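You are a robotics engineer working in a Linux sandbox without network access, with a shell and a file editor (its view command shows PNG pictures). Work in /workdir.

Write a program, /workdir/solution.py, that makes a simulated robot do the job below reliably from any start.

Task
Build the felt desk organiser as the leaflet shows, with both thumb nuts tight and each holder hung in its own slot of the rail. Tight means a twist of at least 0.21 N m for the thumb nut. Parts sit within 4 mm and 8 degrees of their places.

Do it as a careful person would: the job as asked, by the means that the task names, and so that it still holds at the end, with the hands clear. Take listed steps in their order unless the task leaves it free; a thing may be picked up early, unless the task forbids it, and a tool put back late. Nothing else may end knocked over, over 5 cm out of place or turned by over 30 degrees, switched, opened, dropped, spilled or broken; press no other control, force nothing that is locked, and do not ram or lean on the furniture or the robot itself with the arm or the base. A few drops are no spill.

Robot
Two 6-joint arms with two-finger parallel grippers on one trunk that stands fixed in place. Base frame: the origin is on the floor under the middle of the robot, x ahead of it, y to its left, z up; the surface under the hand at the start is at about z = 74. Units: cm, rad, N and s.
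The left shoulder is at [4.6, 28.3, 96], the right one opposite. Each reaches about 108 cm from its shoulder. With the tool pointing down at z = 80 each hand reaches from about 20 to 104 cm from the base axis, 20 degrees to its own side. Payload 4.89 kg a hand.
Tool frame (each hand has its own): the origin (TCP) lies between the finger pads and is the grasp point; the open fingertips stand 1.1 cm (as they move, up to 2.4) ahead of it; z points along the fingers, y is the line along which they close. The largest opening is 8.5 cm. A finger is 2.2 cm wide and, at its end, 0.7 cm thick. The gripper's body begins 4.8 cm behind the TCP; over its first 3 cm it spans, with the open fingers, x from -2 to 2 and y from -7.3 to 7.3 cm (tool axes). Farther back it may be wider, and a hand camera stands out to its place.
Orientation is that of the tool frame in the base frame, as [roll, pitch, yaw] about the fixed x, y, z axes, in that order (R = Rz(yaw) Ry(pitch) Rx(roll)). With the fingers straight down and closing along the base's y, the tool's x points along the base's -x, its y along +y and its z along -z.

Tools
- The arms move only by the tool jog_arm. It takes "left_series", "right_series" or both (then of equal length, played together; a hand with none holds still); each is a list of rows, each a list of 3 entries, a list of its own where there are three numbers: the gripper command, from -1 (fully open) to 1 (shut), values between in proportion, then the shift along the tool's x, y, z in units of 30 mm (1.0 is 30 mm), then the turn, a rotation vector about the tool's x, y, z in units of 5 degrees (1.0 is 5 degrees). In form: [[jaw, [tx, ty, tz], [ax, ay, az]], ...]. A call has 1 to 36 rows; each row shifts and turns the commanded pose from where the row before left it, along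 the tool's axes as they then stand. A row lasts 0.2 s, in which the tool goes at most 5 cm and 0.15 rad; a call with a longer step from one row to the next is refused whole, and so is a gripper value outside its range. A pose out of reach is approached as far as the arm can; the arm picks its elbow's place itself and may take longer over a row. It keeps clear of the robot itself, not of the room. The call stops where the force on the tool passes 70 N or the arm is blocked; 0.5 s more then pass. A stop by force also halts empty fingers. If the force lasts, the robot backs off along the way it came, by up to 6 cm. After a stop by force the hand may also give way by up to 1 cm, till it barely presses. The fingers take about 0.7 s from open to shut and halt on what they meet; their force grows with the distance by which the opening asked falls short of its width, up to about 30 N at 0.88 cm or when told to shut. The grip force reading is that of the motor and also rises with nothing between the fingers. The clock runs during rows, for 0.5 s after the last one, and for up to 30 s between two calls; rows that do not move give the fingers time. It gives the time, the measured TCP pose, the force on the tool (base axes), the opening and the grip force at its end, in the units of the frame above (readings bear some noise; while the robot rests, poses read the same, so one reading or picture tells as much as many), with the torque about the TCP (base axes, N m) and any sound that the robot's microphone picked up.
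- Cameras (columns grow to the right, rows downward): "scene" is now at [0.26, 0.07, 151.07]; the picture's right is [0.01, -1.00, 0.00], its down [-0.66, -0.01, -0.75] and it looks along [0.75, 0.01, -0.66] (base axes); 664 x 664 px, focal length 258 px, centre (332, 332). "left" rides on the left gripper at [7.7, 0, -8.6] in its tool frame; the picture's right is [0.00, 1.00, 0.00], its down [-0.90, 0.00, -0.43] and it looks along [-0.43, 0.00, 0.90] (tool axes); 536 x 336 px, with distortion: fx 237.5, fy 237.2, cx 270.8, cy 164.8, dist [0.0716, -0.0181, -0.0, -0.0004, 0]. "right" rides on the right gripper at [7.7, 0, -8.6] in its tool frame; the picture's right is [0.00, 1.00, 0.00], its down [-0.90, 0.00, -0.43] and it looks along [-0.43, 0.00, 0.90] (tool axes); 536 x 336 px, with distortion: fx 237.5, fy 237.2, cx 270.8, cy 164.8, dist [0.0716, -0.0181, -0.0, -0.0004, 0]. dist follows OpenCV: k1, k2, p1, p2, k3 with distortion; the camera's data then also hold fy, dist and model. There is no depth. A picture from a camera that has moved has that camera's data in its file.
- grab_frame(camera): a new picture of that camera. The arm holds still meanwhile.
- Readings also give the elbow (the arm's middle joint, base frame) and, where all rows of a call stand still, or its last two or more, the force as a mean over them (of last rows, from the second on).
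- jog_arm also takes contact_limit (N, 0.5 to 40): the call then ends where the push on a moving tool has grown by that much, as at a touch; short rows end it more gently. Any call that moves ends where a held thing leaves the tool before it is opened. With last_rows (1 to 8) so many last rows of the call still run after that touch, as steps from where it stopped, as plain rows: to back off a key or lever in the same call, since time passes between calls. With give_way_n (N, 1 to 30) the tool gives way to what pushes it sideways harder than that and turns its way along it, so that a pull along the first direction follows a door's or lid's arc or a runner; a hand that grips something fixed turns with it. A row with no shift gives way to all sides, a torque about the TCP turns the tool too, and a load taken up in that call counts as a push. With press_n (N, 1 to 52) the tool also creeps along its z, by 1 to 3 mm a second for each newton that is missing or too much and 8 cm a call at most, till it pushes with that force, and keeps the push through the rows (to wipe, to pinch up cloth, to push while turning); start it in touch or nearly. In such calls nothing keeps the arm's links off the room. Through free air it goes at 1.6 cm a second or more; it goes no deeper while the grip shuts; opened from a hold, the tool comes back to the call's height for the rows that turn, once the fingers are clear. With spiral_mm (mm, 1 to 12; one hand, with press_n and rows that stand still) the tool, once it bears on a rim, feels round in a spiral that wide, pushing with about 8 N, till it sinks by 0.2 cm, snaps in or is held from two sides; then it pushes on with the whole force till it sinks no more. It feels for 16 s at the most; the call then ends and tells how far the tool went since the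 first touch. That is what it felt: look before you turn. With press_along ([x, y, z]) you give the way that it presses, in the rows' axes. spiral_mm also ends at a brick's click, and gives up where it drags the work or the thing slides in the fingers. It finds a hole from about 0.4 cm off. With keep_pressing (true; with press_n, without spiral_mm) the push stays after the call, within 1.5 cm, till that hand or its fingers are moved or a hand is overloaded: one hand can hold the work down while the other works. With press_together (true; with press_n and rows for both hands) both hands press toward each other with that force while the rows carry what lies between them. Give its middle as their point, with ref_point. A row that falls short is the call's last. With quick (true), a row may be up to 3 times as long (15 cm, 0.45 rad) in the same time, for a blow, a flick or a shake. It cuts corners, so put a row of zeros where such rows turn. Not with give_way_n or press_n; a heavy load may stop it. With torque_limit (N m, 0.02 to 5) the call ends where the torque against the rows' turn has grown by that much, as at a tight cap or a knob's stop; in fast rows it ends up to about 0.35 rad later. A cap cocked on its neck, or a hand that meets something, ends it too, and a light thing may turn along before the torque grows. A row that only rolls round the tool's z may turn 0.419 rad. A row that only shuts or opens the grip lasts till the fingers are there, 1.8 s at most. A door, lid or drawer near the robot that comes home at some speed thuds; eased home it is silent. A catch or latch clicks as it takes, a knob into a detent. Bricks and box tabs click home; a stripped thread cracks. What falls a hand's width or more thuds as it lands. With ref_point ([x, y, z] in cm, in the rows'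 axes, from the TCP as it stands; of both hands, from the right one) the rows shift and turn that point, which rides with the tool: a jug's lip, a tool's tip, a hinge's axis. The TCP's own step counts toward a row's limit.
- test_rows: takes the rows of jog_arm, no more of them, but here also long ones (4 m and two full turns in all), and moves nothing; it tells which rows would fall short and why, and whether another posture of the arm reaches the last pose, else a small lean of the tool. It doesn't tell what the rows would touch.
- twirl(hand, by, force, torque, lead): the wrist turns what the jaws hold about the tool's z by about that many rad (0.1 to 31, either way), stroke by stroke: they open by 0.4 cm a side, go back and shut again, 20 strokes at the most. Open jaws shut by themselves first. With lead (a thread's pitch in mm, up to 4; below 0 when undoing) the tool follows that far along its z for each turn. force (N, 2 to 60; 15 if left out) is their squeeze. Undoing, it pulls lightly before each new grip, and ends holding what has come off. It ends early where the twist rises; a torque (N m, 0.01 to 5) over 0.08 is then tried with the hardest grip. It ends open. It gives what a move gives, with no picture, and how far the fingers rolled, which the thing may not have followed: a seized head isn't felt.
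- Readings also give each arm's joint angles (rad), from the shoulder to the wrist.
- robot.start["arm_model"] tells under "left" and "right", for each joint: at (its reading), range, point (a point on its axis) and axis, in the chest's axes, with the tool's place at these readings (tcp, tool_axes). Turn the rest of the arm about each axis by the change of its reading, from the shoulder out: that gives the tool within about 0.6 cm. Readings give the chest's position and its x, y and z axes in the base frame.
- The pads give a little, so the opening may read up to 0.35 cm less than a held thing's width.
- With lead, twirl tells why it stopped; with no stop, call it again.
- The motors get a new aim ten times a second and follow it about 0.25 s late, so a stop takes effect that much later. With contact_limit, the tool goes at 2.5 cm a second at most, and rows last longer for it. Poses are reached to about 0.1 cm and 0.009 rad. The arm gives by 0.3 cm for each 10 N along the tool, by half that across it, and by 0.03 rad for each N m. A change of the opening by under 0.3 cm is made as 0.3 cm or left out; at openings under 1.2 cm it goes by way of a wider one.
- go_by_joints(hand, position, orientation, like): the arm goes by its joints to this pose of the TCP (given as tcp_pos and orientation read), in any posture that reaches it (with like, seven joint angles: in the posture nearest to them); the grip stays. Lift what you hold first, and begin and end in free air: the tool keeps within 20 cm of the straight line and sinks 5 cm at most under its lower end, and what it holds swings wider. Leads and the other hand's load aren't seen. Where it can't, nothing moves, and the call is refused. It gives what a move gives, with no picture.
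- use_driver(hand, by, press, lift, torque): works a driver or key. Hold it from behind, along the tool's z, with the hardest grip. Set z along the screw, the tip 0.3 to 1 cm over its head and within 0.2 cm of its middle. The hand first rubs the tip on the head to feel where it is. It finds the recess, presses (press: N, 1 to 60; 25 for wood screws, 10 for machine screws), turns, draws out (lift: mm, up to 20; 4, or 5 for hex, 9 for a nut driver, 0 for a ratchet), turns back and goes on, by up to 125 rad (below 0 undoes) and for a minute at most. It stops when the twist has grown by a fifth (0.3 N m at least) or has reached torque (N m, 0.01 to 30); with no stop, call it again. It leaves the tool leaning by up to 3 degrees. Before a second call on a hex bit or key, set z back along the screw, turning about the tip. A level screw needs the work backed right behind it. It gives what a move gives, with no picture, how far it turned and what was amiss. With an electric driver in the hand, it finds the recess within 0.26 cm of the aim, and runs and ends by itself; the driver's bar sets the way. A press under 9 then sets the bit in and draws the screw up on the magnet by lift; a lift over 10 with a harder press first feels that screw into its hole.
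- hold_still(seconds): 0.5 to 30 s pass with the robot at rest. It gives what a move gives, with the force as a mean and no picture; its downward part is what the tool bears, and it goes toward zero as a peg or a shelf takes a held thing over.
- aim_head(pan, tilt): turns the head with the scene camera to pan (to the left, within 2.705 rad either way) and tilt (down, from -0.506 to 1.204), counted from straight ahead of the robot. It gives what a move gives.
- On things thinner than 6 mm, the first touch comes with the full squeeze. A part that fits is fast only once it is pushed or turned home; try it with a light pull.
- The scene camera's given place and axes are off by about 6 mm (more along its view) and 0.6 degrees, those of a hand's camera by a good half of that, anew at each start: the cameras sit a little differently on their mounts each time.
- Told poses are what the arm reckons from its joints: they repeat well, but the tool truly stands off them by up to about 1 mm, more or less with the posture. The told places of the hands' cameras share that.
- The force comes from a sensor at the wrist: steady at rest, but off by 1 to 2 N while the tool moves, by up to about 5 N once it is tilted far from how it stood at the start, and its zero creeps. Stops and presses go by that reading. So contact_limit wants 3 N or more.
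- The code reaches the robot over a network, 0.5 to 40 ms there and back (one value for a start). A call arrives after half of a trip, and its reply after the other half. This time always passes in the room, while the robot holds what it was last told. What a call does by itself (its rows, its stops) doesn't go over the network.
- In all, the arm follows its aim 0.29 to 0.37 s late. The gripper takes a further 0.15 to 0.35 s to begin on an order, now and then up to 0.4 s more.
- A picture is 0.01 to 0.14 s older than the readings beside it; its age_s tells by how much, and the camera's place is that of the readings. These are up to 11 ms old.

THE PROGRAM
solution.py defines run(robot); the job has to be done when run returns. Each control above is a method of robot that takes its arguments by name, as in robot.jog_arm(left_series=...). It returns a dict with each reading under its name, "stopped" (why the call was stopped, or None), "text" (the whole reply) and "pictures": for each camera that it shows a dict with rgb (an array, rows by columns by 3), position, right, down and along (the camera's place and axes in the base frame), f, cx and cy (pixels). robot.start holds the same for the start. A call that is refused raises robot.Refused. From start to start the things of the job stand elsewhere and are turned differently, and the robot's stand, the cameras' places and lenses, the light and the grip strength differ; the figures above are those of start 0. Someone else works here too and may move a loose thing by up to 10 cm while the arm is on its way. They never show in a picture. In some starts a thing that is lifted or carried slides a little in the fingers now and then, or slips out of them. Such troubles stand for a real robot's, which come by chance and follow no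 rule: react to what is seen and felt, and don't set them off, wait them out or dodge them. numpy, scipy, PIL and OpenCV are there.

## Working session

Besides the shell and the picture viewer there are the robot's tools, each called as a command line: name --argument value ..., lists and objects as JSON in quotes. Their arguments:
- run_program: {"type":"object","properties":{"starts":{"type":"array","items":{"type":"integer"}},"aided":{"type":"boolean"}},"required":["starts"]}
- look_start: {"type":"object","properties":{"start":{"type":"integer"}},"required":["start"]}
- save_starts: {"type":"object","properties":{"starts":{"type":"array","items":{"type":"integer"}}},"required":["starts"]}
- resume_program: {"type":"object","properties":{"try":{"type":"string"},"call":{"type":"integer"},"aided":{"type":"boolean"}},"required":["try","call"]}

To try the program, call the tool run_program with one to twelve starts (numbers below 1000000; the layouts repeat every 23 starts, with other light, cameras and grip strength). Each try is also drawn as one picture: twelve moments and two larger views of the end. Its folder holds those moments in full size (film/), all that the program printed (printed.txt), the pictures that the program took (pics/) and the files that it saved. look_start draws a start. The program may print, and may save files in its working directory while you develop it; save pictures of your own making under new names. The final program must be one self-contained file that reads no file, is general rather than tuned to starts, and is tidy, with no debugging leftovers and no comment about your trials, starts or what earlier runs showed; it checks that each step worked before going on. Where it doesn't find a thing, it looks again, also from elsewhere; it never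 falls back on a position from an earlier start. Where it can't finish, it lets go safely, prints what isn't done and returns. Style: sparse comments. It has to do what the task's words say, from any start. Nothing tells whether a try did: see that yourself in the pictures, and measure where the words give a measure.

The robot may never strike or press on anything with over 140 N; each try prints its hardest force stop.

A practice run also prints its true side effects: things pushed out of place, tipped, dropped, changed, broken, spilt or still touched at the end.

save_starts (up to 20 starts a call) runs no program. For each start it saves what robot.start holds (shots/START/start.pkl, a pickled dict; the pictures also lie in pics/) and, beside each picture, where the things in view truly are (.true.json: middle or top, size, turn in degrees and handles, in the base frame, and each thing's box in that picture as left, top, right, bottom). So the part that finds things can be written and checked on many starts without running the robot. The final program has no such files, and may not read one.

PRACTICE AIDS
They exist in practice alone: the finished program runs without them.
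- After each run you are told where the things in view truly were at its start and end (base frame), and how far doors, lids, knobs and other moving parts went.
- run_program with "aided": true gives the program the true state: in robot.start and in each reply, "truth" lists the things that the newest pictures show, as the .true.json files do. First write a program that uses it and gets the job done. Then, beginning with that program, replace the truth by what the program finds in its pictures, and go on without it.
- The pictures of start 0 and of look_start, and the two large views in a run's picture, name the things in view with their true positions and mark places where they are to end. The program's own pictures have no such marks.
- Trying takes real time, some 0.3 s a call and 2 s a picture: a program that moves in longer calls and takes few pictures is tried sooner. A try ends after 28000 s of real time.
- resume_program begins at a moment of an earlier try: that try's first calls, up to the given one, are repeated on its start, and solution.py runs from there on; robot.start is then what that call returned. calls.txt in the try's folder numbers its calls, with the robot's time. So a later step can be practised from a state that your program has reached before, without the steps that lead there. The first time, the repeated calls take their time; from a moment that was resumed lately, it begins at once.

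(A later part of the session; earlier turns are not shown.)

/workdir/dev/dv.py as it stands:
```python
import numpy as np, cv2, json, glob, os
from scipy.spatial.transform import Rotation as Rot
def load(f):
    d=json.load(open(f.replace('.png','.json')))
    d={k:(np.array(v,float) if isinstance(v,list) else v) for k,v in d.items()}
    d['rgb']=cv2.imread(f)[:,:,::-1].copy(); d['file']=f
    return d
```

```bash
cd /workdir; cat dev/src/c_vision.py
```

```text
# Seeing

HUES = {"red": (2, 14), "orange": (-50, 15), "yellow": (-87, 11), "green": (-147, 14), "teal": (174, 6),
        "blue": (155, 7)}
GREYS = {"dark": (0.0, -0.25), "white": (0.1, 0.35), "metal": (-0.4, -0.1)}
CELL, CORNER, CELLS = 0.5, np.array([54.0, -72.0, TABLE + 0.1]), np.array([132, 268, 40])
RESTING = np.array([1.0, 1.0, 0.001, 1e-4, 1e-4, 0.2])
FREE = np.array([1.0, 1.0, 1.0, 0.2, 0.2, 0.2])
SHAKE = np.array([0.05, 0.05, 0.05, 0.001, 0.001, 0.001])
SURE = 0.55
MOUNT = np.array([0.3, 0.3, 0.4, 0.007, 0.007, 0.007])


def ramp(value, zero, one):
    return np.clip((value - zero) / (one - zero), 0, 1)


def sample(image, u, v, how=cv2.INTER_LINEAR):
    return cv2.remap(image, np.float32(u), np.float32(v), how)


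class Camera:
    """What has been learnt about a hand camera: its error of mounting and the colour it gives the table."""

    def __init__(self):
        self.error = np.zeros(6)
        self.wood = np.array([110.0, 95.0, 80.0])


class Shot:
    def __init__(self, picture, camera, arms):
        u, _, vt = np.linalg.svd(np.array([picture[k] for k in ("right", "down", "along")], float).T)
        self.told = pose(picture["position"], u @ vt)
        self.camera, self.arms, self.shake = camera, arms, np.zeros(6)
        self.image = np.float32(picture["rgb"])
        self.focal = np.float32([picture["f"], picture.get("fy", picture["f"])])
        self.centre = np.float32([picture["cx"], picture["cy"]])
        self.lens = [float(k) for k in picture.get("dist", [0] * 5)]
        self.size = np.array(self.image.shape[1::-1])
        self.cache = {}
        self.settle()
        table = np.c_[np.mgrid[64:102:1.5, -56:30:1.5].reshape(2, -1).T, np.full(26 * 58, TABLE)]
        uv, ok = self.project(table)
        ok &= ~arms.hide(table, self.eye)
        seen = self.image[uv[ok, 1].astype(int), uv[ok, 0].astype(int)] + 4
        tone = np.log(seen[:, 0] / seen[:, 2])
        seen = seen[abs(tone - np.log(camera.wood[0] / camera.wood[2])) < 0.22]
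        if len(seen) > 60:
            light = np.percentile(seen[:, 1], 55)
            camera.wood = light * np.median(seen / seen[:, 1:2], 0)
        self.wood = camera.wood

    def settle(self):
        error = self.camera.error + self.shake
        T = self.told @ pose(error[:3], rot(error[3:]))
        self.R, self.eye = T[:3, :3], T[:3, 3]

    def project(self, points, border=2):
        c = (points - self.eye.astype(points.dtype)) @ self.R.astype(points.dtype)
        depth = np.maximum(c[..., 2], 0.5)
        x, y = c[..., 0] / depth, c[..., 1] / depth
        r = np.minimum(x * x + y * y, 2.5)
        k1, k2, p1, p2, k3 = self.lens
        g = 1 + r * (k1 + r * (k2 + r * k3))
        u = (x * g + 2 * p1 * x * y + p2 * (r + 2 * x * x)) * self.focal[0] + self.centre[0]
        v = (y * g + p1 * (r + 2 * y * y) + 2 * p2 * x * y) * self.focal[1] + self.centre[1]
        ok = (depth > 3) & (u > border) & (v > border) & (u < self.size[0] - border) & (v < self.size[1] - border)
        return np.stack([u, v], -1), ok

    def tint(self, colour):
        """For each pixel, how well it goes with a colour."""
        if colour not in self.cache:
            level = np.log((cv2.GaussianBlur(self.image, (0, 0), 0.7) + 4) / np.float32(self.wood))
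            a, b, light = level[..., 0] - level[..., 1], level[..., 2] - level[..., 1], level.mean(2)
            if colour in HUES:
                hue, width = HUES[colour]
                off = abs((np.degrees(np.arctan2(b, a)) - hue + 180) % 360 - 180)
                fit = ramp(off, width + 6, width) * ramp(np.hypot(a, b), 0.28, 0.48)
            elif colour in GREYS:
                fit = ramp(np.hypot(a + 0.15, b - 0.18), 0.16, 0.09) * ramp(light, *GREYS[colour])
            else:
                fit = ramp(np.hypot(a, b), 0.13, 0.07)
            self.cache[colour] = np.float32(fit)
        return self.cache[colour]

    def rays(self):
        uv = np.mgrid[1.5:self.size[1]:4, 1.5:self.size[0]:4][::-1].transpose(1, 2, 0)
        flat = (uv - self.centre) / self.focal
        flat /= 1 + self.lens[0] * 0.7 * dot(flat, flat)[..., None]
        return unit(np.dstack([flat, np.ones(flat.shape[:2])])) @ self.R.T

    def unblocked(self):
        """For each pixel, whether it looks past the robot's arms."""
        if "unblocked" not in self.cache:
            rays = self.rays()
            clear = ~self.arms.hide(self.eye + 45 * rays.reshape(-1, 3), self.eye, 0.05)
            self.cache["unblocked"] = cv2.resize(np.float32(clear).reshape(rays.shape[:2]), tuple(self.size))
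        return self.cache["unblocked"]

    def unexplained(self, table, known):
        """For each pixel, whether it looks at the table's top rather than past it or at a known solid."""
        rays = self.rays()
        cell = (self.eye + rays * (TABLE - self.eye[2]) / np.minimum(rays[..., 2:], -0.01) - CORNER) / CELL
        mask = cv2.resize(sample(np.float32(table), cell[..., 1], cell[..., 0]), tuple(self.size))
        for uv in self.project(known.corners())[0]:
            cv2.fillConvexPoly(mask, cv2.convexHull(np.int32(uv.round().clip(-9999, 9999))), 0.0)
        return mask

    def match(self, edges, own, others, span):
        """Looks across each visible edge sample for the edge in the picture."""
        tangent = edges[:, 3:6]
        across = np.cross(tangent, unit(edges[:, :3] - self.eye))
        points = edges[:, :3] + edges[:, 6:] * unit(across)
        uv, ok = self.project(points, 6)
        ok &= dot(across, across) > 0.08
        for solids, grow in ((own, -0.04), (others, 0.08), (self.arms, 0.08)):
            if ok.any():
                ok[ok] = ~solids.hide(points[ok], self.eye, grow)
        if ok.sum() < 4:
            return None
        points, uv = points[ok], uv[ok]
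        slope = (self.project(points[:, None] + 0.01 * EYE)[0] - uv[:, None]) / 0.01
        along = unit((tangent[ok][:, None] @ slope)[:, 0])
        normal = along[:, ::-1] * (-1, 1)
        steps = np.arange(-span - 1, span + 1.01, 0.5)
        at = uv[:, None] + steps[:, None] * normal[:, None]
        profile = sum(sample(self.image, *(at + k * along[:, None]).transpose(2, 0, 1), cv2.INTER_CUBIC)
                      for k in (-1.4, 0, 1.4)) / 3
        change = profile[:, 2:] - profile[:, :-2]
        change = np.sqrt(dot(change, change) * 100 / (profile[:, 1:-1].mean(2).clip(0) + 15))
        a, b, c, steps = change[:, :-2], change[:, 1:-1], change[:, 2:], steps[2:-2]
        merit = np.where((b >= a) & (b > c) & (b > 4), np.sqrt(b) * np.exp(-0.5 * (steps / (0.6 * span)) ** 2), 0)
        best = np.arange(len(uv)), merit.argmax(1)
        offset = steps[best[1]] + 0.25 * (a - c)[best] / np.minimum((a - 2 * b + c)[best], -1e-6)
        strength = np.where(merit[best] > 0, b[best], 0)
        return points, (slope @ normal[..., None])[..., 0], np.where(strength > 0, offset, 0), strength


def adjust(things, doubts, shots, others, spans=(4, 3, 2, 1.5), shake=False, calibrate=False):
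    """Fits the poses of things to the edges in the shots, and if asked the cameras' poses with them."""
    cameras = list({id(s.camera): s.camera for s in shots}.values()) if calibrate else []
    shaken = shots if shake else []
    stiff = np.concatenate(list(doubts) + [SHAKE] * len(shaken) + [MOUNT] * len(cameras)) ** -2.0
    moved = np.zeros((len(things), 6))
    for span in spans:
        rows, offsets, weights = [np.zeros((0, len(stiff)))], [[]], [[]]
        for i, thing in enumerate(things):
            edges, own, rest = thing.edges(), thing.solids(), others + solids_of(things[:i] + things[i + 1:])
            for j, shot in enumerate(shots):
                found = shot.match(edges, own, rest, span)
                if found is None:
                    continue
                points, slope, offset, strength = found
                row = np.zeros((len(points), len(stiff) // 6, 6))
                row[:, i] = np.c_[slope, np.cross(points - thing.centre(), slope)]
                view = -np.c_[slope @ shot.R, np.cross(points - shot.eye, slope) @ shot.R]
                if shake:
                    row[:, len(things) + j] = view
                if calibrate:
                    row[:, len(things) + len(shaken) + cameras.index(shot.camera)] = view
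                rows.append(row.reshape(len(points), -1))
                offsets.append(offset)
                weights.append(np.minimum(strength / 25, 1))
        J, offset, weight = np.vstack(rows), np.concatenate(offsets), np.concatenate(weights)
        so_far = np.concatenate([moved.ravel()] + [s.shake for s in shaken] + [c.error for c in cameras])
        step = np.zeros(len(stiff))
        for loose in (0.6, 0.3, 0.25, 0.25):
            w = weight / (1 + ((offset - J @ step) / (loose * span)) ** 2)
            step = np.linalg.solve(J.T @ (J * w[:, None]) + np.diag(stiff), J.T @ (w * offset) - stiff * so_far)
        steps = iter(step.reshape(-1, 6))
        moved += step[:moved.size].reshape(-1, 6)
        for thing in things:
            thing.move(nudged(thing.T, next(steps), thing.centre()))
        for shot in shaken:
            shot.shake = shot.shake + next(steps)
        for camera in cameras:
            camera.error = camera.error + next(steps)
        for shot in shaken or shots * calibrate:
            shot.settle()


def support(thing, shots, others):
    """The share of the visible edge samples that the shots bear out, and how many are visible."""
    edges, own = thing.edges(), thing.solids()
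    found = [f for f in (shot.match(edges, own, others, 1.5) for shot in shots) if f]
    marks = np.concatenate([[]] + [np.exp(-(f[2] / 0.9) ** 2) * ramp(f[3], 3, 11) for f in found])
    return marks.sum() / (len(marks) + 5), len(marks)


def skin(shape, R, count=90):
    """Points that show the shape's colour when it is turned by R, and points just beside it that do not."""
    rng, solids = np.random.default_rng(1), shape.solids
    half = solids.size[:, :3] + 0.75 * solids.size[:, 3:]
    faces = half.prod(1)[:, None] / half
    area = (faces * (1 if shape.colour in HUES else abs(R[2]) + 1e-4)).ravel()
    box, axis = np.divmod(rng.choice(len(area), 12 * count, p=area / area.sum()), 3)
    spot = rng.uniform(-1, 1, (len(box), 3))
    spot[np.arange(len(box)), axis] = rng.choice((-1, 1), len(box)) if shape.colour in HUES else np.sign(R[2, axis])
    points = solids.T[box, :3, 3] + spot * np.maximum(half[box] - 0.1, 0)
    beside = points + np.c_[unit(rng.normal(size=(len(box), 2))) * 1.3, np.zeros(len(box))] @ R
    level, level_beside = points @ R[:2].T, beside @ R[:2].T
    clear = norm(level_beside[:, None] - level[:400], axis=2).min(1) > 0.8
    return points[:count], np.resize(beside[clear], (count // 2, 3))


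def colour_match(thing, shots, others):
    points = carry(thing.T, skin(thing.shape, thing.T[:3, :3])[0])
    marks = [[]]
    for shot in shots:
        uv, ok = shot.project(points)
        ok &= ~(others + shot.arms).hide(points, shot.eye, 0.1)
        marks.append(shot.tint(thing.shape.colour)[uv[ok, 1].round().astype(int), uv[ok, 0].round().astype(int)])
    marks = np.concatenate(marks)
    return marks.sum() / (len(marks) + 1)


def colour_covered(thing, shots):
    """How much of the colour around the thing lies within its outline."""
    inside, total = 0.0, 1.0
    for shot in shots:
        uv, ok = shot.project(thing.solids().corners())
        if ok.any():
            low = np.maximum(uv.min((0, 1)) - 7, 0).astype(int)
            high = np.minimum(uv.max((0, 1)) + 8, shot.size).astype(int)
            tint = shot.tint(thing.shape.colour)[low[1]:high[1], low[0]:high[0]] > 0.7
            outline = np.zeros(tint.shape, np.uint8)
            for corners in np.int32(((uv - low) * 16).clip(-99999, 99999)):
                cv2.fillConvexPoly(outline, cv2.convexHull(corners), 1, shift=4)
            inside, total = inside + (tint * outline).sum(), total + tint.sum()
    return inside / total


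class Space:
    """A grid over the table that tells how far the shots agree on a colour at each place."""

    def __init__(self, shots, table=None):
        self.shots = shots
        self.points = np.float32(np.indices(CELLS).reshape(3, -1).T * CELL + CORNER)
        self.maps = [shot.project(self.points)[0].reshape(CELLS[0], -1, 2) for shot in shots]
        self.seen = self.gather(shot.unblocked() for shot in shots) + 0.4
        self.table = self.table_top() if table is None else table

    def gather(self, images):
        return sum(cv2.remap(image, uv, None, cv2.INTER_LINEAR) for image, uv in zip(images, self.maps)).ravel()

    def ground(self, colour):
        return (self.gather(s.tint(colour) * s.unblocked() for s in self.shots) / self.seen).reshape(CELLS)[..., 0]

    def table_top(self):
        wood = cv2.morphologyEx(np.uint8(self.ground("wood") > 0.6), cv2.MORPH_OPEN, np.ones((3, 3)))
        _, labels, stats, _ = cv2.connectedComponentsWithStats(wood)
        wood = np.uint8(labels == 1 + stats[1:, cv2.CC_STAT_AREA].argmax())
        box = cv2.boxPoints(cv2.minAreaRect(cv2.findNonZero(wood)))
        return cv2.fillConvexPoly(0 * wood, np.int32(box.round()), 1)

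    def leaflets(self):
        """The poses of the leaflets, each from the long line where its foot meets the table."""
        white, found = cv2.morphologyEx(self.ground("metal"), cv2.MORPH_CLOSE, np.ones((3, 3))), []
        x, y = np.mgrid[-50:51, -50:51] * CELL
        yaws, responses = np.radians(np.arange(-36, 37, 2)), []
        for yaw in yaws:
            behind, along = x * np.cos(yaw) + y * np.sin(yaw), abs(y * np.cos(yaw) - x * np.sin(yaw))
            kernel = 2.0 * ((behind > 0) & (behind < 4) & (along < 21)) - ((abs(behind) < 4) & (along < 24))
            responses.append(cv2.filter2D(white, -1, np.float32(kernel), borderType=cv2.BORDER_REPLICATE))
        responses = np.array(responses) * self.table * (CORNER[0] + CELL * np.arange(CELLS[0]) > 90)[:, None]
        while responses.max() > 220:
            turn, *cell = np.unravel_index(responses.argmax(), responses.shape)
            foot = np.r_[CORNER[:2] + CELL * np.array(cell), TABLE]
            found.append(pose(foot, rot((yaws[turn] - np.pi / 2) * Z) @ about(X, -27)))
            responses[..., max(0, cell[1] - 76):cell[1] + 76] = 0
        return found

    def agreement(self, colour, things):
        alike = solids_of(t for t in things if t.shape is LEAFLET or colour in GREYS and t.shape.colour in GREYS)
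        share = self.gather(s.tint(colour) * s.unblocked() * (0.5 + 0.5 * s.unexplained(self.table, alike))
                            for s in self.shots) / self.seen
        cells, taken = np.flatnonzero(share > 0.2), solids_of(things)
        for T, size in zip(taken.T, taken.size):
            inside = (abs((self.points[cells] - T[:3, 3]) @ T[:3, :3]) < size[:3] + size[3]).all(1)
            share[cells[inside]] = 0.2
        return (share.reshape(CELLS) ** 2 * self.table[..., None]).ravel()

    def propose(self, shape, things, count, leaning=False):
        """Likely poses of a shape, found by letting many guesses climb the colour's agreement."""
        share = self.agreement(shape.colour, things)
        if share.max() < 0.1:
            return []
        cells = np.flatnonzero(share > 0.3 * share.max())
        crowd = cv2.blur(np.float32(share.reshape(CELLS) ** 2).sum(2), (15, 15)).ravel()
        chance = share[cells] ** 2 / np.sqrt(crowd[cells // CELLS[2]] + 0.02)
        rests = shape.rests
        if leaning:
            rests = pose(R=Rotation.random(60, random_state=RNG).as_matrix())
            rests[:30, :3, :3] = rot(RNG.normal(size=(30, 3)) * 0.25) @ RNG.choice(shape.rests, 30)[:, :3, :3]
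        skins = np.float32([np.vstack(skin(shape, T[:3, :3], 60)) for T in rests])
        weights = np.r_[np.full(60, 1 / 60), np.full(30, -0.8 / 30)]
        strides = np.array([CELLS[1] * CELLS[2], CELLS[2], 1])

        def score(T, kind):
            index = ((carry(np.float32(T), skins[kind]) - np.float32(CORNER)) / CELL + 0.5).astype(int)
            return share[np.clip(index, 0, CELLS - 1) @ strides] @ weights

        def grounded(T, raised):
            low = shape.solids.at(T).lowest() - TABLE
            T[:, 2, 3] += np.clip(low, 0, np.where(raised, 19 if leaning else 2.2, 0)) - low
            return T

        n = 12000
        kind, raised = RNG.integers(len(rests), size=n), RNG.random(n) < (0.7 if leaning else 0.35)
        T = pose(R=about(Z, RNG.uniform(0, 360, n))) @ rests[kind]
        anchor = carry(T, skins[kind, RNG.integers(60, size=n)][:, None])[:, 0]
        T[:, :3, 3] += self.points[RNG.choice(cells, n, p=chance / chance.sum())] - anchor
        T = grounded(T, raised)
        value = score(T, kind)
        swing = np.array([1, 1, 0.6, leaning / shape.radius, leaning / shape.radius, 1 / shape.radius])
        for keep, rounds, size in ((900, 14, 1.2), (300, 20, 0.7), (160, 30, 0.3)):
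            region = place(T, shape.middle)[:, :2] // 12 @ (1, 50)
            crowding = ranks(2 * kind + raised, value) + 2 * ranks(region, value)
            chosen = np.argsort(crowding * 0.4 / keep - value)[:keep]
            T, kind, raised, value = T[chosen], kind[chosen], raised[chosen], value[chosen]
            for _ in range(rounds):
                step = RNG.normal(size=(keep, 6)) * swing * size * (RNG.random((keep, 6)) < 0.6)
                step[:, :2] += T[:, :2, 0] * RNG.normal(size=(keep, 1)) * size * shape.radius / 12
                trial = grounded(nudged(T, step, place(T, shape.middle)), raised)
                trial_value = score(trial, kind)
                better = trial_value > value
                T[better], value[better] = trial[better], trial_value[better]
        found, values = [], []
        for i in np.argsort(-value):
            if value[i] > 0.3 * value.max() and is_new(shape, T[i], found, 1.0, 25):
                values.append(value[i] - 0.04 * sum(apart(T[i], U, shape.middle)[0] < 6 for U in found))
                found.append(T[i])
        return [found[i] for i in np.argsort(values)[::-1][:count]]


def ranks(groups, value):
    """Each value's place within its group, from the top."""
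    order = np.lexsort((-value, groups))
    rank = np.empty(len(order))
    rank[order] = np.arange(len(order)) - np.searchsorted(groups[order], groups[order])
    return rank


def is_new(shape, T, known, distance, angle):
    if not known:
        return True
    off, turn = apart((T @ shape.twins)[:, None], np.array(known), shape.middle)
    return not ((off < distance) & (turn < angle)).any()


def levelled(shape, T):
    """The nearest pose in which the shape lies level, and how many degrees that is away."""
    ups = (shape.twins[:, None, :3, :3] @ shape.rests[:, 2, :3, None]).reshape(-1, 3)
    up = T[:3, :3] @ ups[np.argmax(ups @ T[2, :3])]
    angle = np.arccos(min(up[2], 1))
    return nudged(T, np.r_[0, 0, 0, unit(np.cross(up, Z)) * angle], place(T, shape.middle)), np.degrees(angle)


def at_height(shape, T, height):
    return pose((TABLE + height - shape.solids.at(T).lowest()) * Z) @ T


def doubt_of(thing):
    """How freely a fit may move the thing: if it lies level it stays level, and on the table it stays there."""
    T, angle = levelled(thing.shape, thing.T)
    if angle > 0.7:
        return FREE
    raised = thing.lowest() > TABLE + 0.25
    thing.move(T if raised else at_height(thing.shape, T, 0))
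    return RESTING + [0, 0, 0.5 * raised, 0, 0, 0]


def merit(thing, shots, others):
    if thing.solids().gap(others) < -0.5 or thing.lowest() < TABLE - 0.5:
        return 0.0
    share, count = support(thing, shots, others)
    value = share * count / (count + 15) * (0.4 + 0.6 * ramp(colour_match(thing, shots, others), 0.1, 0.7))
    if thing.shape.colour in HUES:
        value *= 0.5 + 0.5 * colour_covered(thing, shots) ** 4
    return value


def best_shots(thing, shots, count=6):
    """The shots that show most of the thing from nearest."""
    points = carry(thing.T, thing.shape.edges[::8, :3])

    def worth(shot):
        uv, ok = shot.project(points)
        return shot.unblocked()[uv[ok, 1].astype(int), uv[ok, 0].astype(int)].sum() / norm(shot.eye - thing.centre())

    return shots if len(shots) <= count else sorted(shots, key=worth)[-count:]


def best_fit(shape, guesses, shots, others, doubt=None, spans=(5, 3, 2)):
    """Each guess fitted to the edges, as (merit, pose) with the best first."""
    results = []
    for T in guesses:
        trial = Thing("", shape, T)
        useful = best_shots(trial, shots)
        adjust([trial], [doubt_of(trial) if doubt is None else doubt], useful, others, spans)
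        results.append((merit(trial, useful, others), trial.T))
    return sorted(results, key=lambda r: -r[0])


def lookalikes(shape, T):
    """The poses that fill nearly the same space as T."""
    extent = np.ptp(shape.corners, axis=0)
    turns = [R for R in Rotation.create_group("O").as_matrix().round()
             if abs(abs(R) @ extent - extent).max() < 1.45]
    found = [T]
    for other in T @ shape.turned(turns):
        if is_new(shape, other, found, 9, 20):
            found.append(other)
    return found + [T @ pose(X * d) for d in (-1.4, -0.7, 0.7, 1.4) if shape.radius > 12]


def jiggled(shape, T, size, leaning=False):
    swing = np.array([1, 1, leaning, leaning / shape.radius, leaning / shape.radius, 1 / max(shape.radius, 3)])
    return nudged(T, RNG.normal(size=6) * swing * size, place(T, shape.middle))


def polish(shape, guesses, shots, others, leaning=False):
    """The best of the guesses and of its lookalikes, with its merit."""
    doubt = FREE if leaning else None
    results = best_fit(shape, guesses, shots, others, doubt)
    for attempt in range(4):
        best = results[0][1]
        guesses = lookalikes(shape, best)
        if not leaning:
            height = shape.solids.at(best).lowest() - TABLE
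            level = [T for T, angle in (levelled(shape, T) for T in guesses) if angle < 30]
            guesses = [at_height(shape, T, h) for T in level for h in ((0, height) if height > 0.25 else (0,))]
            guesses += [pose(d * Z) @ best for d in (-0.5, 0.5, 1) if height + d > 0.3]
        if attempt:
            guesses = [jiggled(shape, T, 0.3, leaning) for T in guesses * (1 + 8 // len(guesses))]
        results = sorted(results + best_fit(shape, guesses, shots, others, doubt), key=lambda r: -r[0])
        if results[0][0] > SURE and not is_new(shape, results[0][1], [best], 0.25, 5):
            break
    on_table = [r for r in results if shape.solids.at(r[1]).lowest() < TABLE + 0.25 and r[0] > 0.95 * results[0][0]]
    return (on_table or results)[0]


def search(shape, space, things, leaning=False):
    """The best pose for a shape anywhere in the space, among other things, with its merit."""
    guesses = space.propose(shape, things, 14, leaning)
    return polish(shape, guesses, space.shots, solids_of(things), leaning) if guesses else (0.0, None)
```

```bash
cd /workdir; cat dev/src/d_motion.py; cat dev/tsurvey.py; cat dev/data.py
```

```text
# Moving

CAMERA = pose((7.69, 0, -8.62), np.array([[0, 1, 0], [-0.9028, 0, -0.4301], [-0.4301, 0, 0.9028]]).T)
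TOP = Solids.boxes([(40, 140, -150, 150, TABLE - 10, TABLE)])
LINKS = np.array([[0, 0, 6, 4.2], [0, 0, 6, 4.2], [0, 0, 7, 4.4], [0, 0, 19.6, 5.2]])
REACH = 80.6


class Trouble(Exception):
    """A step did not work; it may be tried again."""


class Arm:
    def __init__(self, name):
        self.name, self.side = name, 1 if name == "left" else -1
        self.shoulder = np.array([6.0, 42.0 * self.side, 96.0])
        self.home = pose((50, 42 * self.side, 110), DOWN)
        self.camera, self.T, self.width, self.asked = Camera(), None, 8.5, 8.5
        self.part = self.hold = None

    def joints(self, T):
        """The arm's plane (radial, normal), the middle wrist axis, and the wrist's root from the shoulder."""
        wrist = T[..., :3, 3] - 24.22 * T[..., :3, 2] - self.shoulder
        span = np.maximum(np.hypot(wrist[..., 0], wrist[..., 1]), 13.4)
        heading = np.arctan2(wrist[..., 1], wrist[..., 0]) + self.side * np.arcsin(13.36 / span)
        radial = np.stack([np.cos(heading), np.sin(heading), 0 * heading], -1)
        normal = np.cross(Z, radial)
        axis = np.cross(T[..., :3, 2], normal)
        return radial, normal, axis, wrist - 9.98 * unit(axis)

    def posture(self, T):
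        """How far the arm is stretched, the roll of its last joint, and whether it can take the pose."""
        radial, _, axis, root = self.joints(T)
        stretch = np.hypot(dot(root, radial), root[..., 2])
        roll = np.arctan2(dot(T[..., :3, 1], axis), -dot(T[..., :3, 0], axis))
        return stretch, roll, (stretch < REACH) & (dot(root, radial) > 15) & (abs(roll) < 2.97) & (dot(axis, axis) > 0.1)

    def links(self, T):
        radial, normal, axis, root = self.joints(T)
        axis, out = unit(axis), dot(root, radial)
        stretch = np.clip(np.hypot(out, root[..., 2]), 5, 81.6)
        rise = np.arctan2(root[..., 2], out) + np.arccos((42.5 ** 2 + stretch ** 2 - 39.2 ** 2) / (85 * stretch))
        elbow = 42.5 * (np.cos(rise)[..., None] * radial + np.sin(rise)[..., None] * Z) - 0.7 * self.side * normal
        end = root + 12.66 * self.side * normal
        parts = [(T[..., :3, 3] - 20 * T[..., :3, 2] - self.shoulder, T[..., :3, 2], axis),
                 (root + 4 * axis, axis, normal), (root + 7 * self.side * normal, normal, axis),
                 ((end + elbow) / 2, unit(end - elbow), normal)]
        return Solids(np.stack([pose(self.shoulder + p, np.stack([x, np.cross(z, x), z], -1))
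                                for p, z, x in parts], -3), LINKS)

    def solids(self, T=None, loaded=True):
        T = self.T if T is None else T
        solids = self.links(T) + hand_solids(self.width).at(T)
        return solids + self.part.shape.solids.at(T @ self.hold) if self.part and loaded else solids

    def can_follow(self, path):
        _, roll, ok = self.posture(path)
        return ok[1:].all() and abs(np.diff(roll)).max() < 1

    def swing(self, A, B, long_way, bulge):
        """A path from A to B that turns about the vertical and keeps within reach."""
        x, y, z, w = Rotation.from_matrix(B[:3, :3] @ A[:3, :3].T).as_quat()
        yaw = (2 * np.arctan2(z, w) + np.pi) % (2 * np.pi) - np.pi
        yaw -= long_way * np.sign(yaw) * 2 * np.pi
        lean = rotvec(rot(-yaw * Z) @ B[:3, :3] @ A[:3, :3].T)
        t = np.linspace(0, 1, 4 + int((apart(A, B)[0] + 2 * norm(bulge)) / 1.6 + 12 * (abs(yaw) + norm(lean))))[:, None]
        path = pose(A[:3, 3] * (1 - t) + B[:3, 3] * t + np.sin(np.pi * t) * bulge,
                    rot(t * yaw * Z) @ rot(t * lean) @ A[:3, :3])
        path[1:-1] = self.pulled_in(path[1:-1], max(REACH - 1.5, *self.posture(np.array([A, B]))[0]))
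        return path

    def pulled_in(self, T, limit=REACH - 0.7):
        for _ in range(3):
            T = pose(-self.joints(T)[0] * np.maximum(self.posture(T)[0] - limit, 0)[..., None]) @ T
        return T

    def route(self, goal, obstacles):
        """Legs of a clear path to the goal: up, across and down."""
        start_gap, goal_gap = self.solids(np.array([self.T, goal])).gap(obstacles)
        rises, known = (0, 3, 6, 10, 15, 21, 28), {}

        def upright(T, rise, gap):
            if (id(T), rise) not in known:
                path = straight(T, self.pulled_in(pose(rise * Z) @ T) if rise else T)
                clear = self.can_follow(path) and self.solids(path).gap(obstacles).min() > min(gap - 0.12, 0.8)
                known[id(T), rise] = path if clear or not rise else None
            return known[id(T), rise]

        bulges = np.array([(0, 0, 0), (-10, 0, 0), (-20, 0, 0), (-12, 14, 0), (-12, -14, 0), (-32, 0, 0)])
        choices = sorted(product(rises, rises, (0, 1), range(len(bulges))),
                         key=lambda c: c[0] + c[1] + 25 * c[2] + 1.2 * norm(bulges[c[3]]))
        for margin, (first, last, long_way, bulge) in product((1.8, 0.7), choices):
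            up, down = upright(self.T, first, start_gap), upright(goal, last, goal_gap)
            if up is None or down is None:
                continue
            path = self.swing(up[-1], down[-1], long_way, bulges[bulge])
            if not self.can_follow(path) or self.solids(path[::5]).gap(obstacles).min() < min(start_gap, goal_gap, 0.5):
                continue
            steps = np.arange(len(path))
            needed = np.minimum(margin, np.minimum(start_gap - 0.05 + 0.3 * steps + first,
                                                   goal_gap - 0.05 + 0.3 * steps[::-1] + last))
            if (self.solids(path).gap(obstacles) > needed).all():
                return [up] * (first > 0) + [path] + [down[::-1]] * (last > 0)
        return None

    def rows(self, legs, pace):
        """Rows for jog_arm along the legs, each leg eased at both ends; pace is in cm a row."""
        poses = [self.T[None]]
        for leg in legs:
            leg = np.concatenate([poses[-1][-1:], leg[1:]])
            distance, angle = apart(leg[:-1], leg[1:])
            done = np.r_[0, np.cumsum(np.maximum(distance / pace, angle / min(7.5, 2.5 * pace)) + 1e-6)]
            t = np.linspace(0, 1, int(1.4 * done[-1]) + 2)[1:]
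            at = np.interp((t - 0.4 * np.sin(2 * np.pi * t) / (2 * np.pi)) * done[-1], done, np.arange(len(leg)))
            i = np.minimum(at.astype(int), len(leg) - 2)
            poses.append(between(leg[i], leg[i + 1], at - i))
        return self.rows_through(np.concatenate(poses))

    def rows_through(self, poses):
        steps = inv(poses[:-1]) @ poses[1:]
        return [[1 - self.asked / 4.25, (T[:3, 3] / 3).tolist(), (np.degrees(rotvec(T)) / 5).tolist()] for T in steps]


class Workbench:
    """The robot and what it believes about the things on the table."""

    def __init__(self, robot):
        self.robot = robot
        self.left, self.right = self.arms = Arm("left"), Arm("right")
        self.parts = {name: Thing(name, shape) for name, shape in SHAPES.items()}
        self.base = self.parts["base"]
        self.fixtures = []
        self.read(robot.start)

    def other(self, arm):
        return self.right if arm is self.left else self.left

    def things(self, *but):
        """Everything with a known pose; what is mounted counts as part of the base."""
        return [t for t in self.fixtures + list(self.parts.values())
                if t.T is not None and t not in but and t not in self.base.mounted]

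    def obstacles(self, arm, *but):
        return TOP + solids_of(self.things(arm.part, *but)) + self.other(arm).solids(loaded=False)

    def read(self, reply):
        self.reply = reply
        for arm in self.arms:
            R = Rotation.from_euler("xyz", reply[arm.name + "_orientation"]).as_matrix()
            arm.T, arm.width = pose(reply[arm.name + "_tcp_pos"], R), reply[arm.name + "_opening"]
            if arm.part:
                arm.part.T = arm.T @ arm.hold
        for arm in self.arms:
            if arm.part and arm.width < arm.asked + 0.07:
                part, arm.part = arm.part, None
                raise Trouble(f"the {part.name} slipped out of the {arm.name} hand")
        return reply

    def jog(self, series, **limits):
        """Plays the rows of one or both arms, and tells why they were stopped."""
        for i in range(0, max(map(len, series.values())), 36):
            rows = {arm.name + "_series": rows[i:i + 36] for arm, rows in series.items()}
            stopped = self.read(self.robot.jog_arm(**rows, **limits))["stopped"]
            if stopped:
                return stopped
        return None

    def glide(self, arm, goal, pace=1.5, **limits):
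        return self.jog({arm: arm.rows([straight(arm.T, goal)], pace)}, **limits)

    def jaws(self, arm, width):
        arm.asked = float(np.clip(width, 0, 8.5))
        self.jog({arm: arm.rows_through(np.array([arm.T, arm.T]))})

    def travel(self, arm, goal):
        for _ in range(3):
            distance, angle = apart(arm.T, goal)
            if distance < 0.4 and angle < 1:
                return
            legs = arm.route(goal, self.obstacles(arm))
            if legs is None and apart(self.other(arm).T, self.other(arm).home)[0] > 3 and not self.other(arm).part:
                self.withdraw(self.other(arm))
                legs = arm.route(goal, self.obstacles(arm))
            if legs is None and not arm.part and goal is not arm.home:
                self.withdraw(arm)
                legs = arm.route(goal, self.obstacles(arm))
            if legs is None:
                raise Trouble(f"no clear way for the {arm.name} arm")
            stopped = self.jog({arm: arm.rows(legs, 3.2 if arm.part else 4.4)})
            if stopped:
                raise Trouble(f"the {arm.name} arm was stopped: {stopped}")
        if apart(arm.T, goal)[0] > 1:
            raise Trouble(f"the {arm.name} arm fell short")

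    def withdraw(self, arm):
        self.travel(arm, arm.home)

    def shoot(self, arm):
        picture = self.robot.grab_frame(camera=arm.name)["pictures"][arm.name]
        return Shot(picture, arm.camera, hand_solids(arm.width)[:-1].at(arm.T) + self.other(arm).solids(loaded=False))

    def insight(self, arm, cameras, edge_sets, blockers):
        """How well each camera pose would tell where the edge sets are, relative to each other."""
        doubt = np.zeros((len(cameras), 3, 3))
        for edges in edge_sets:
            edges = edges[::1 + len(edges) // 250]
            for i, T in enumerate(cameras):
                rays = edges[:, :3] - T[:3, 3]
                x, y, z = (rays @ T[:3, :3]).T
                ok = (z > 5) & (abs(x) < z) & (y > -0.62 * z) & (y < np.where(abs(x) < 0.2 * z, 0.4, 0.1) * z)
                if ok.any():
                    ok[ok] = ~blockers.hide(edges[ok, :3], T[:3, 3])
                across = np.cross(edges[ok, 3:6], unit(rays[ok]))
                distance = norm(rays[ok], axis=1).mean() if ok.any() else 99
                doubt[i] += (EYE + 12 * inv(across.T @ across + 0.01 * EYE)) * distance ** 2
        way = unit(edge_sets[0][:, :3].mean(0) - cameras[:, :3, 3])
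        return inv(doubt + 3e4 * way[:, :, None] * way[:, None])

    def viewpoints(self, arm, edge_sets, count, keep_out=None, known=None, distances=(20, 27)):
        """Tool poses from which the arm's camera best shows the edge sets."""
        target = edge_sets[0][:, :3].mean(0)
        heading, dip, distance, roll = np.array(list(product(range(0, 360, 15), (12, 28, 45, 62, 80), distances,
                                                             (0, 180)))).T
        R = about(Z, heading) @ about(Y, dip - 90) @ DOWN @ about(Z, roll - 90) @ about(X, 0 * dip)
        cameras = pose(target - R[:, :, 2] * distance[:, None], R @ about(X, -9))
        tools = cameras @ inv(CAMERA)
        stretch, _, ok = arm.posture(tools)
        ok &= (stretch < REACH - 1) & (tools[:, 2, 2] < -0.3)
        obstacles = self.obstacles(arm) if keep_out is None else self.obstacles(arm) + keep_out
        ok[ok] = (arm.links(tools[ok]) + hand_solids(8.5).at(tools[ok])).gap(obstacles) > 2.2
        cameras, tools, chosen = cameras[ok], tools[ok], []
        if not ok.any():
            return []
        gain = self.insight(arm, cameras, edge_sets, solids_of(self.things()) + self.other(arm).solids(loaded=False))
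        known, last = 1e-5 * EYE + (0 if known is None else known), arm.T
        for left in range(count, 0, -1):
            distance, angle = apart(tools, last)
            doubt = np.einsum("nii,i->n", inv(known + gain + 2e-4 * (left > 1) * EYE), (1, 1, 0.4))
            best = np.argmin(doubt * (1 + distance / 250 + angle / 500))
            known, last = known + gain[best], tools[best]
            gain[apart(tools, last)[0] < 6] = 0
            chosen.append(last)
        return chosen

    def look_from(self, arm, tools):
        shots = []
        for T in tools:
            if arm.asked < 8:
                self.jaws(arm, 8.5)
            self.travel(arm, T)
            shots.append(self.shoot(arm))
        return shots
from data import *
CAMT=pose((7.69,0,-8.62),np.array([[0,1,0],[-.9028,0,-.4301],[-.4301,0,.9028]]).T)
def mkshots(d,n=None):
    cams={'left':Camera(),'right':Camera()}; out=[]
    for name,p in pics(d)[:n]:
        u,_,vt=np.linalg.svd(np.array([p[k] for k in('right','down','along')]).T); T=pose(p['position'],u@vt)@inv(CAMT)
        s=Shot(p,cams[name],hand_solids(8.5)[:-1].at(T)); s.file=p['file']; out.append(s)
    return out,cams
def draw(shot,things,sc=2,cen=None,half=None):
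    im=(255*(shot.image/255)**.75).astype('uint8'); o=np.zeros(2)
    if cen is not None:
        o=shot.project(np.array([cen],float))[0][0].round()-half
        im=cv2.warpAffine(im,np.array([[sc,0,-o[0]*sc],[0,sc,-o[1]*sc]],float),(int(2*half*sc),int(2*half*sc)),flags=cv2.INTER_CUBIC)
    else: im=cv2.warpAffine(im,np.array([[sc,0,0],[0,sc,0]],float),(int(536*sc),int(336*sc)),flags=cv2.INTER_CUBIC)
    for t in things:
        if t.T is None: continue
        f=shot.match(t.edges(),t.solids(),solids_of([x for x in things if x is not t]),1.5)
        if f is None: continue
        for q,off,g in zip((shot.project(f[0])[0]-o)*sc,f[2],f[3]):
            cv2.circle(im,(int(q[0]*16),int(q[1]*16)),14,(0,255,0) if g>6 and abs(off)<.8 else (255,0,255),-1,cv2.LINE_AA,4)
    return im[::-1,::-1].copy()
def err(n,T,tr):
    c=[m for m in tr if m in SHAPES and SHAPES[m] is SHAPES[n]]; best=None
    for m in c:
        sh=SHAPES[n]; off,turn=apart(T@sh.twins,tr[m],sh.middle); i=turn.argmin()
        if best is None or off[i]<best[0]: best=(off[i],turn[i],place(T,sh.middle)-place(tr[m],sh.middle))
    return best
def survey(shots,cams,tr,k):
    t0=time.time(); sp=Space(shots); fixed=[Thing('leaflet',LEAFLET,lf) for lf in sp.leaflets()]
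    ms={}; P={}
    def cal():
        th=list(P.values()); adjust(th,[doubt_of(x) for x in th],shots,solids_of(fixed),(5,4,3,2,2),calibrate=True,shake=True)
    first=['base','wide panel','narrow panel',*SLOTS]
    for n in first:
        ms[n],T=search(SHAPES[n],sp,fixed+list(P.values())); P[n]=Thing(n,SHAPES[n],T)
    cal()
    for n in first:
        ms[n],P[n].T=polish(SHAPES[n],[P[n].T],shots,solids_of(fixed+[x for x in P.values() if x is not P[n]]))
    cal(); sp=Space(shots,sp.table)
    for n in SHAPES:
        if n not in P: ms[n],T=search(SHAPES[n],sp,fixed+list(P.values())); P[n]=Thing(n,SHAPES[n],T)
    cal(); out=''; E=[]
    for th in P.values():
        e=err(th.name,th.T,tr); E.append(e[2]); out+=f'{th.name.split()[-1]} {ms[th.name]:.2f}'+(f' !!!{e[2].round(2)},{e[1]:.0f}' if e[0]>.3 or e[1]>(9 if th.shape is NUT else 3) else "")+'; '
    print('start',k,[(*f.T[:2,3].round().tolist(),round(np.degrees(np.arctan2(f.T[1,0],f.T[0,0])))) for f in fixed],'mean err',np.median(E,0).round(2),round(time.time()-t0),'s\n  ',out)
    return fixed+list(P.values())
if __name__=='__main__':
  for k in map(int,sys.argv[1:]):
    shots,cams=mkshots(f'/workdir/runs/007_start{k}',8)
    things=survey(shots,cams,truth(k),k)
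    grid([draw(s,things,1.4) for s in shots[:6]],2,'/workdir/view/a.png')
import json,glob,sys,os,pickle,time
sys.path.insert(0,'/workdir/dev')
from dv import load
import sol
from sol import *
TN={'organiser base':('base',(0,-1.85,9.05)),'wide felt panel':('wide panel',(0,0,3.6)),'narrow felt panel':('narrow panel',(0,0,2.5)),'slotted rail':('rail',(0,-.38,1.2)),'top bar':('top bar',(0,0,.5)),
 'pen cup':('pen cup',(0,-1.7,3.75)),'clip dish':('clip dish',(0,-1.6,1.6)),'marker pocket':('marker pocket',(0,-1.02,2.75)),'cable hook':('cable hook',(0,-1.3,2.5)),'grooved post':('post',(.4,0,7.65)),'thumb nut':('nut',(0,0,.8)),
 'peg holder':('peg holder',(0,0,2.05)),'slotted holder':('slotted holder',(0,0,1.1))}
def truth_things(things):
    out={}
    for t in things:
        if t['name'] not in TN: continue
        n,c=TN[t['name']]
        if n in('post','nut'): n=('second ' if 'first '+n in out else 'first ')+n
        R=about(Z,t['yaw']+(90 if n=='slotted holder' else 0)); T=pose(np.array(t['centre'])-R@c,R); T[2,3]=t['foot_top_z'][0]; out[n]=T
    return out
def truth(k):
    out={}
    for cam in('scene','left','right'):
        for n,T in truth_things(json.load(open(f'/workdir/shots/{k%23}/pics/000_{cam}.true.json'))['things']).items(): out.setdefault(n,T)
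    return out
def pics(d,skip0=True):
    return [(f[:-4].split('_')[-1],load(f)) for f in sorted(glob.glob(d+'/pics/*.png')) if 'scene' not in f and not(skip0 and '/000_' in f)]
def grid(ims,cols,out):
    ims=list(ims)
    while len(ims)%cols: ims.append(ims[0]*0)
    cv2.imwrite(out,np.vstack([np.hstack(ims[i:i+cols]) for i in range(0,len(ims),cols)])[:,:,::-1])
```

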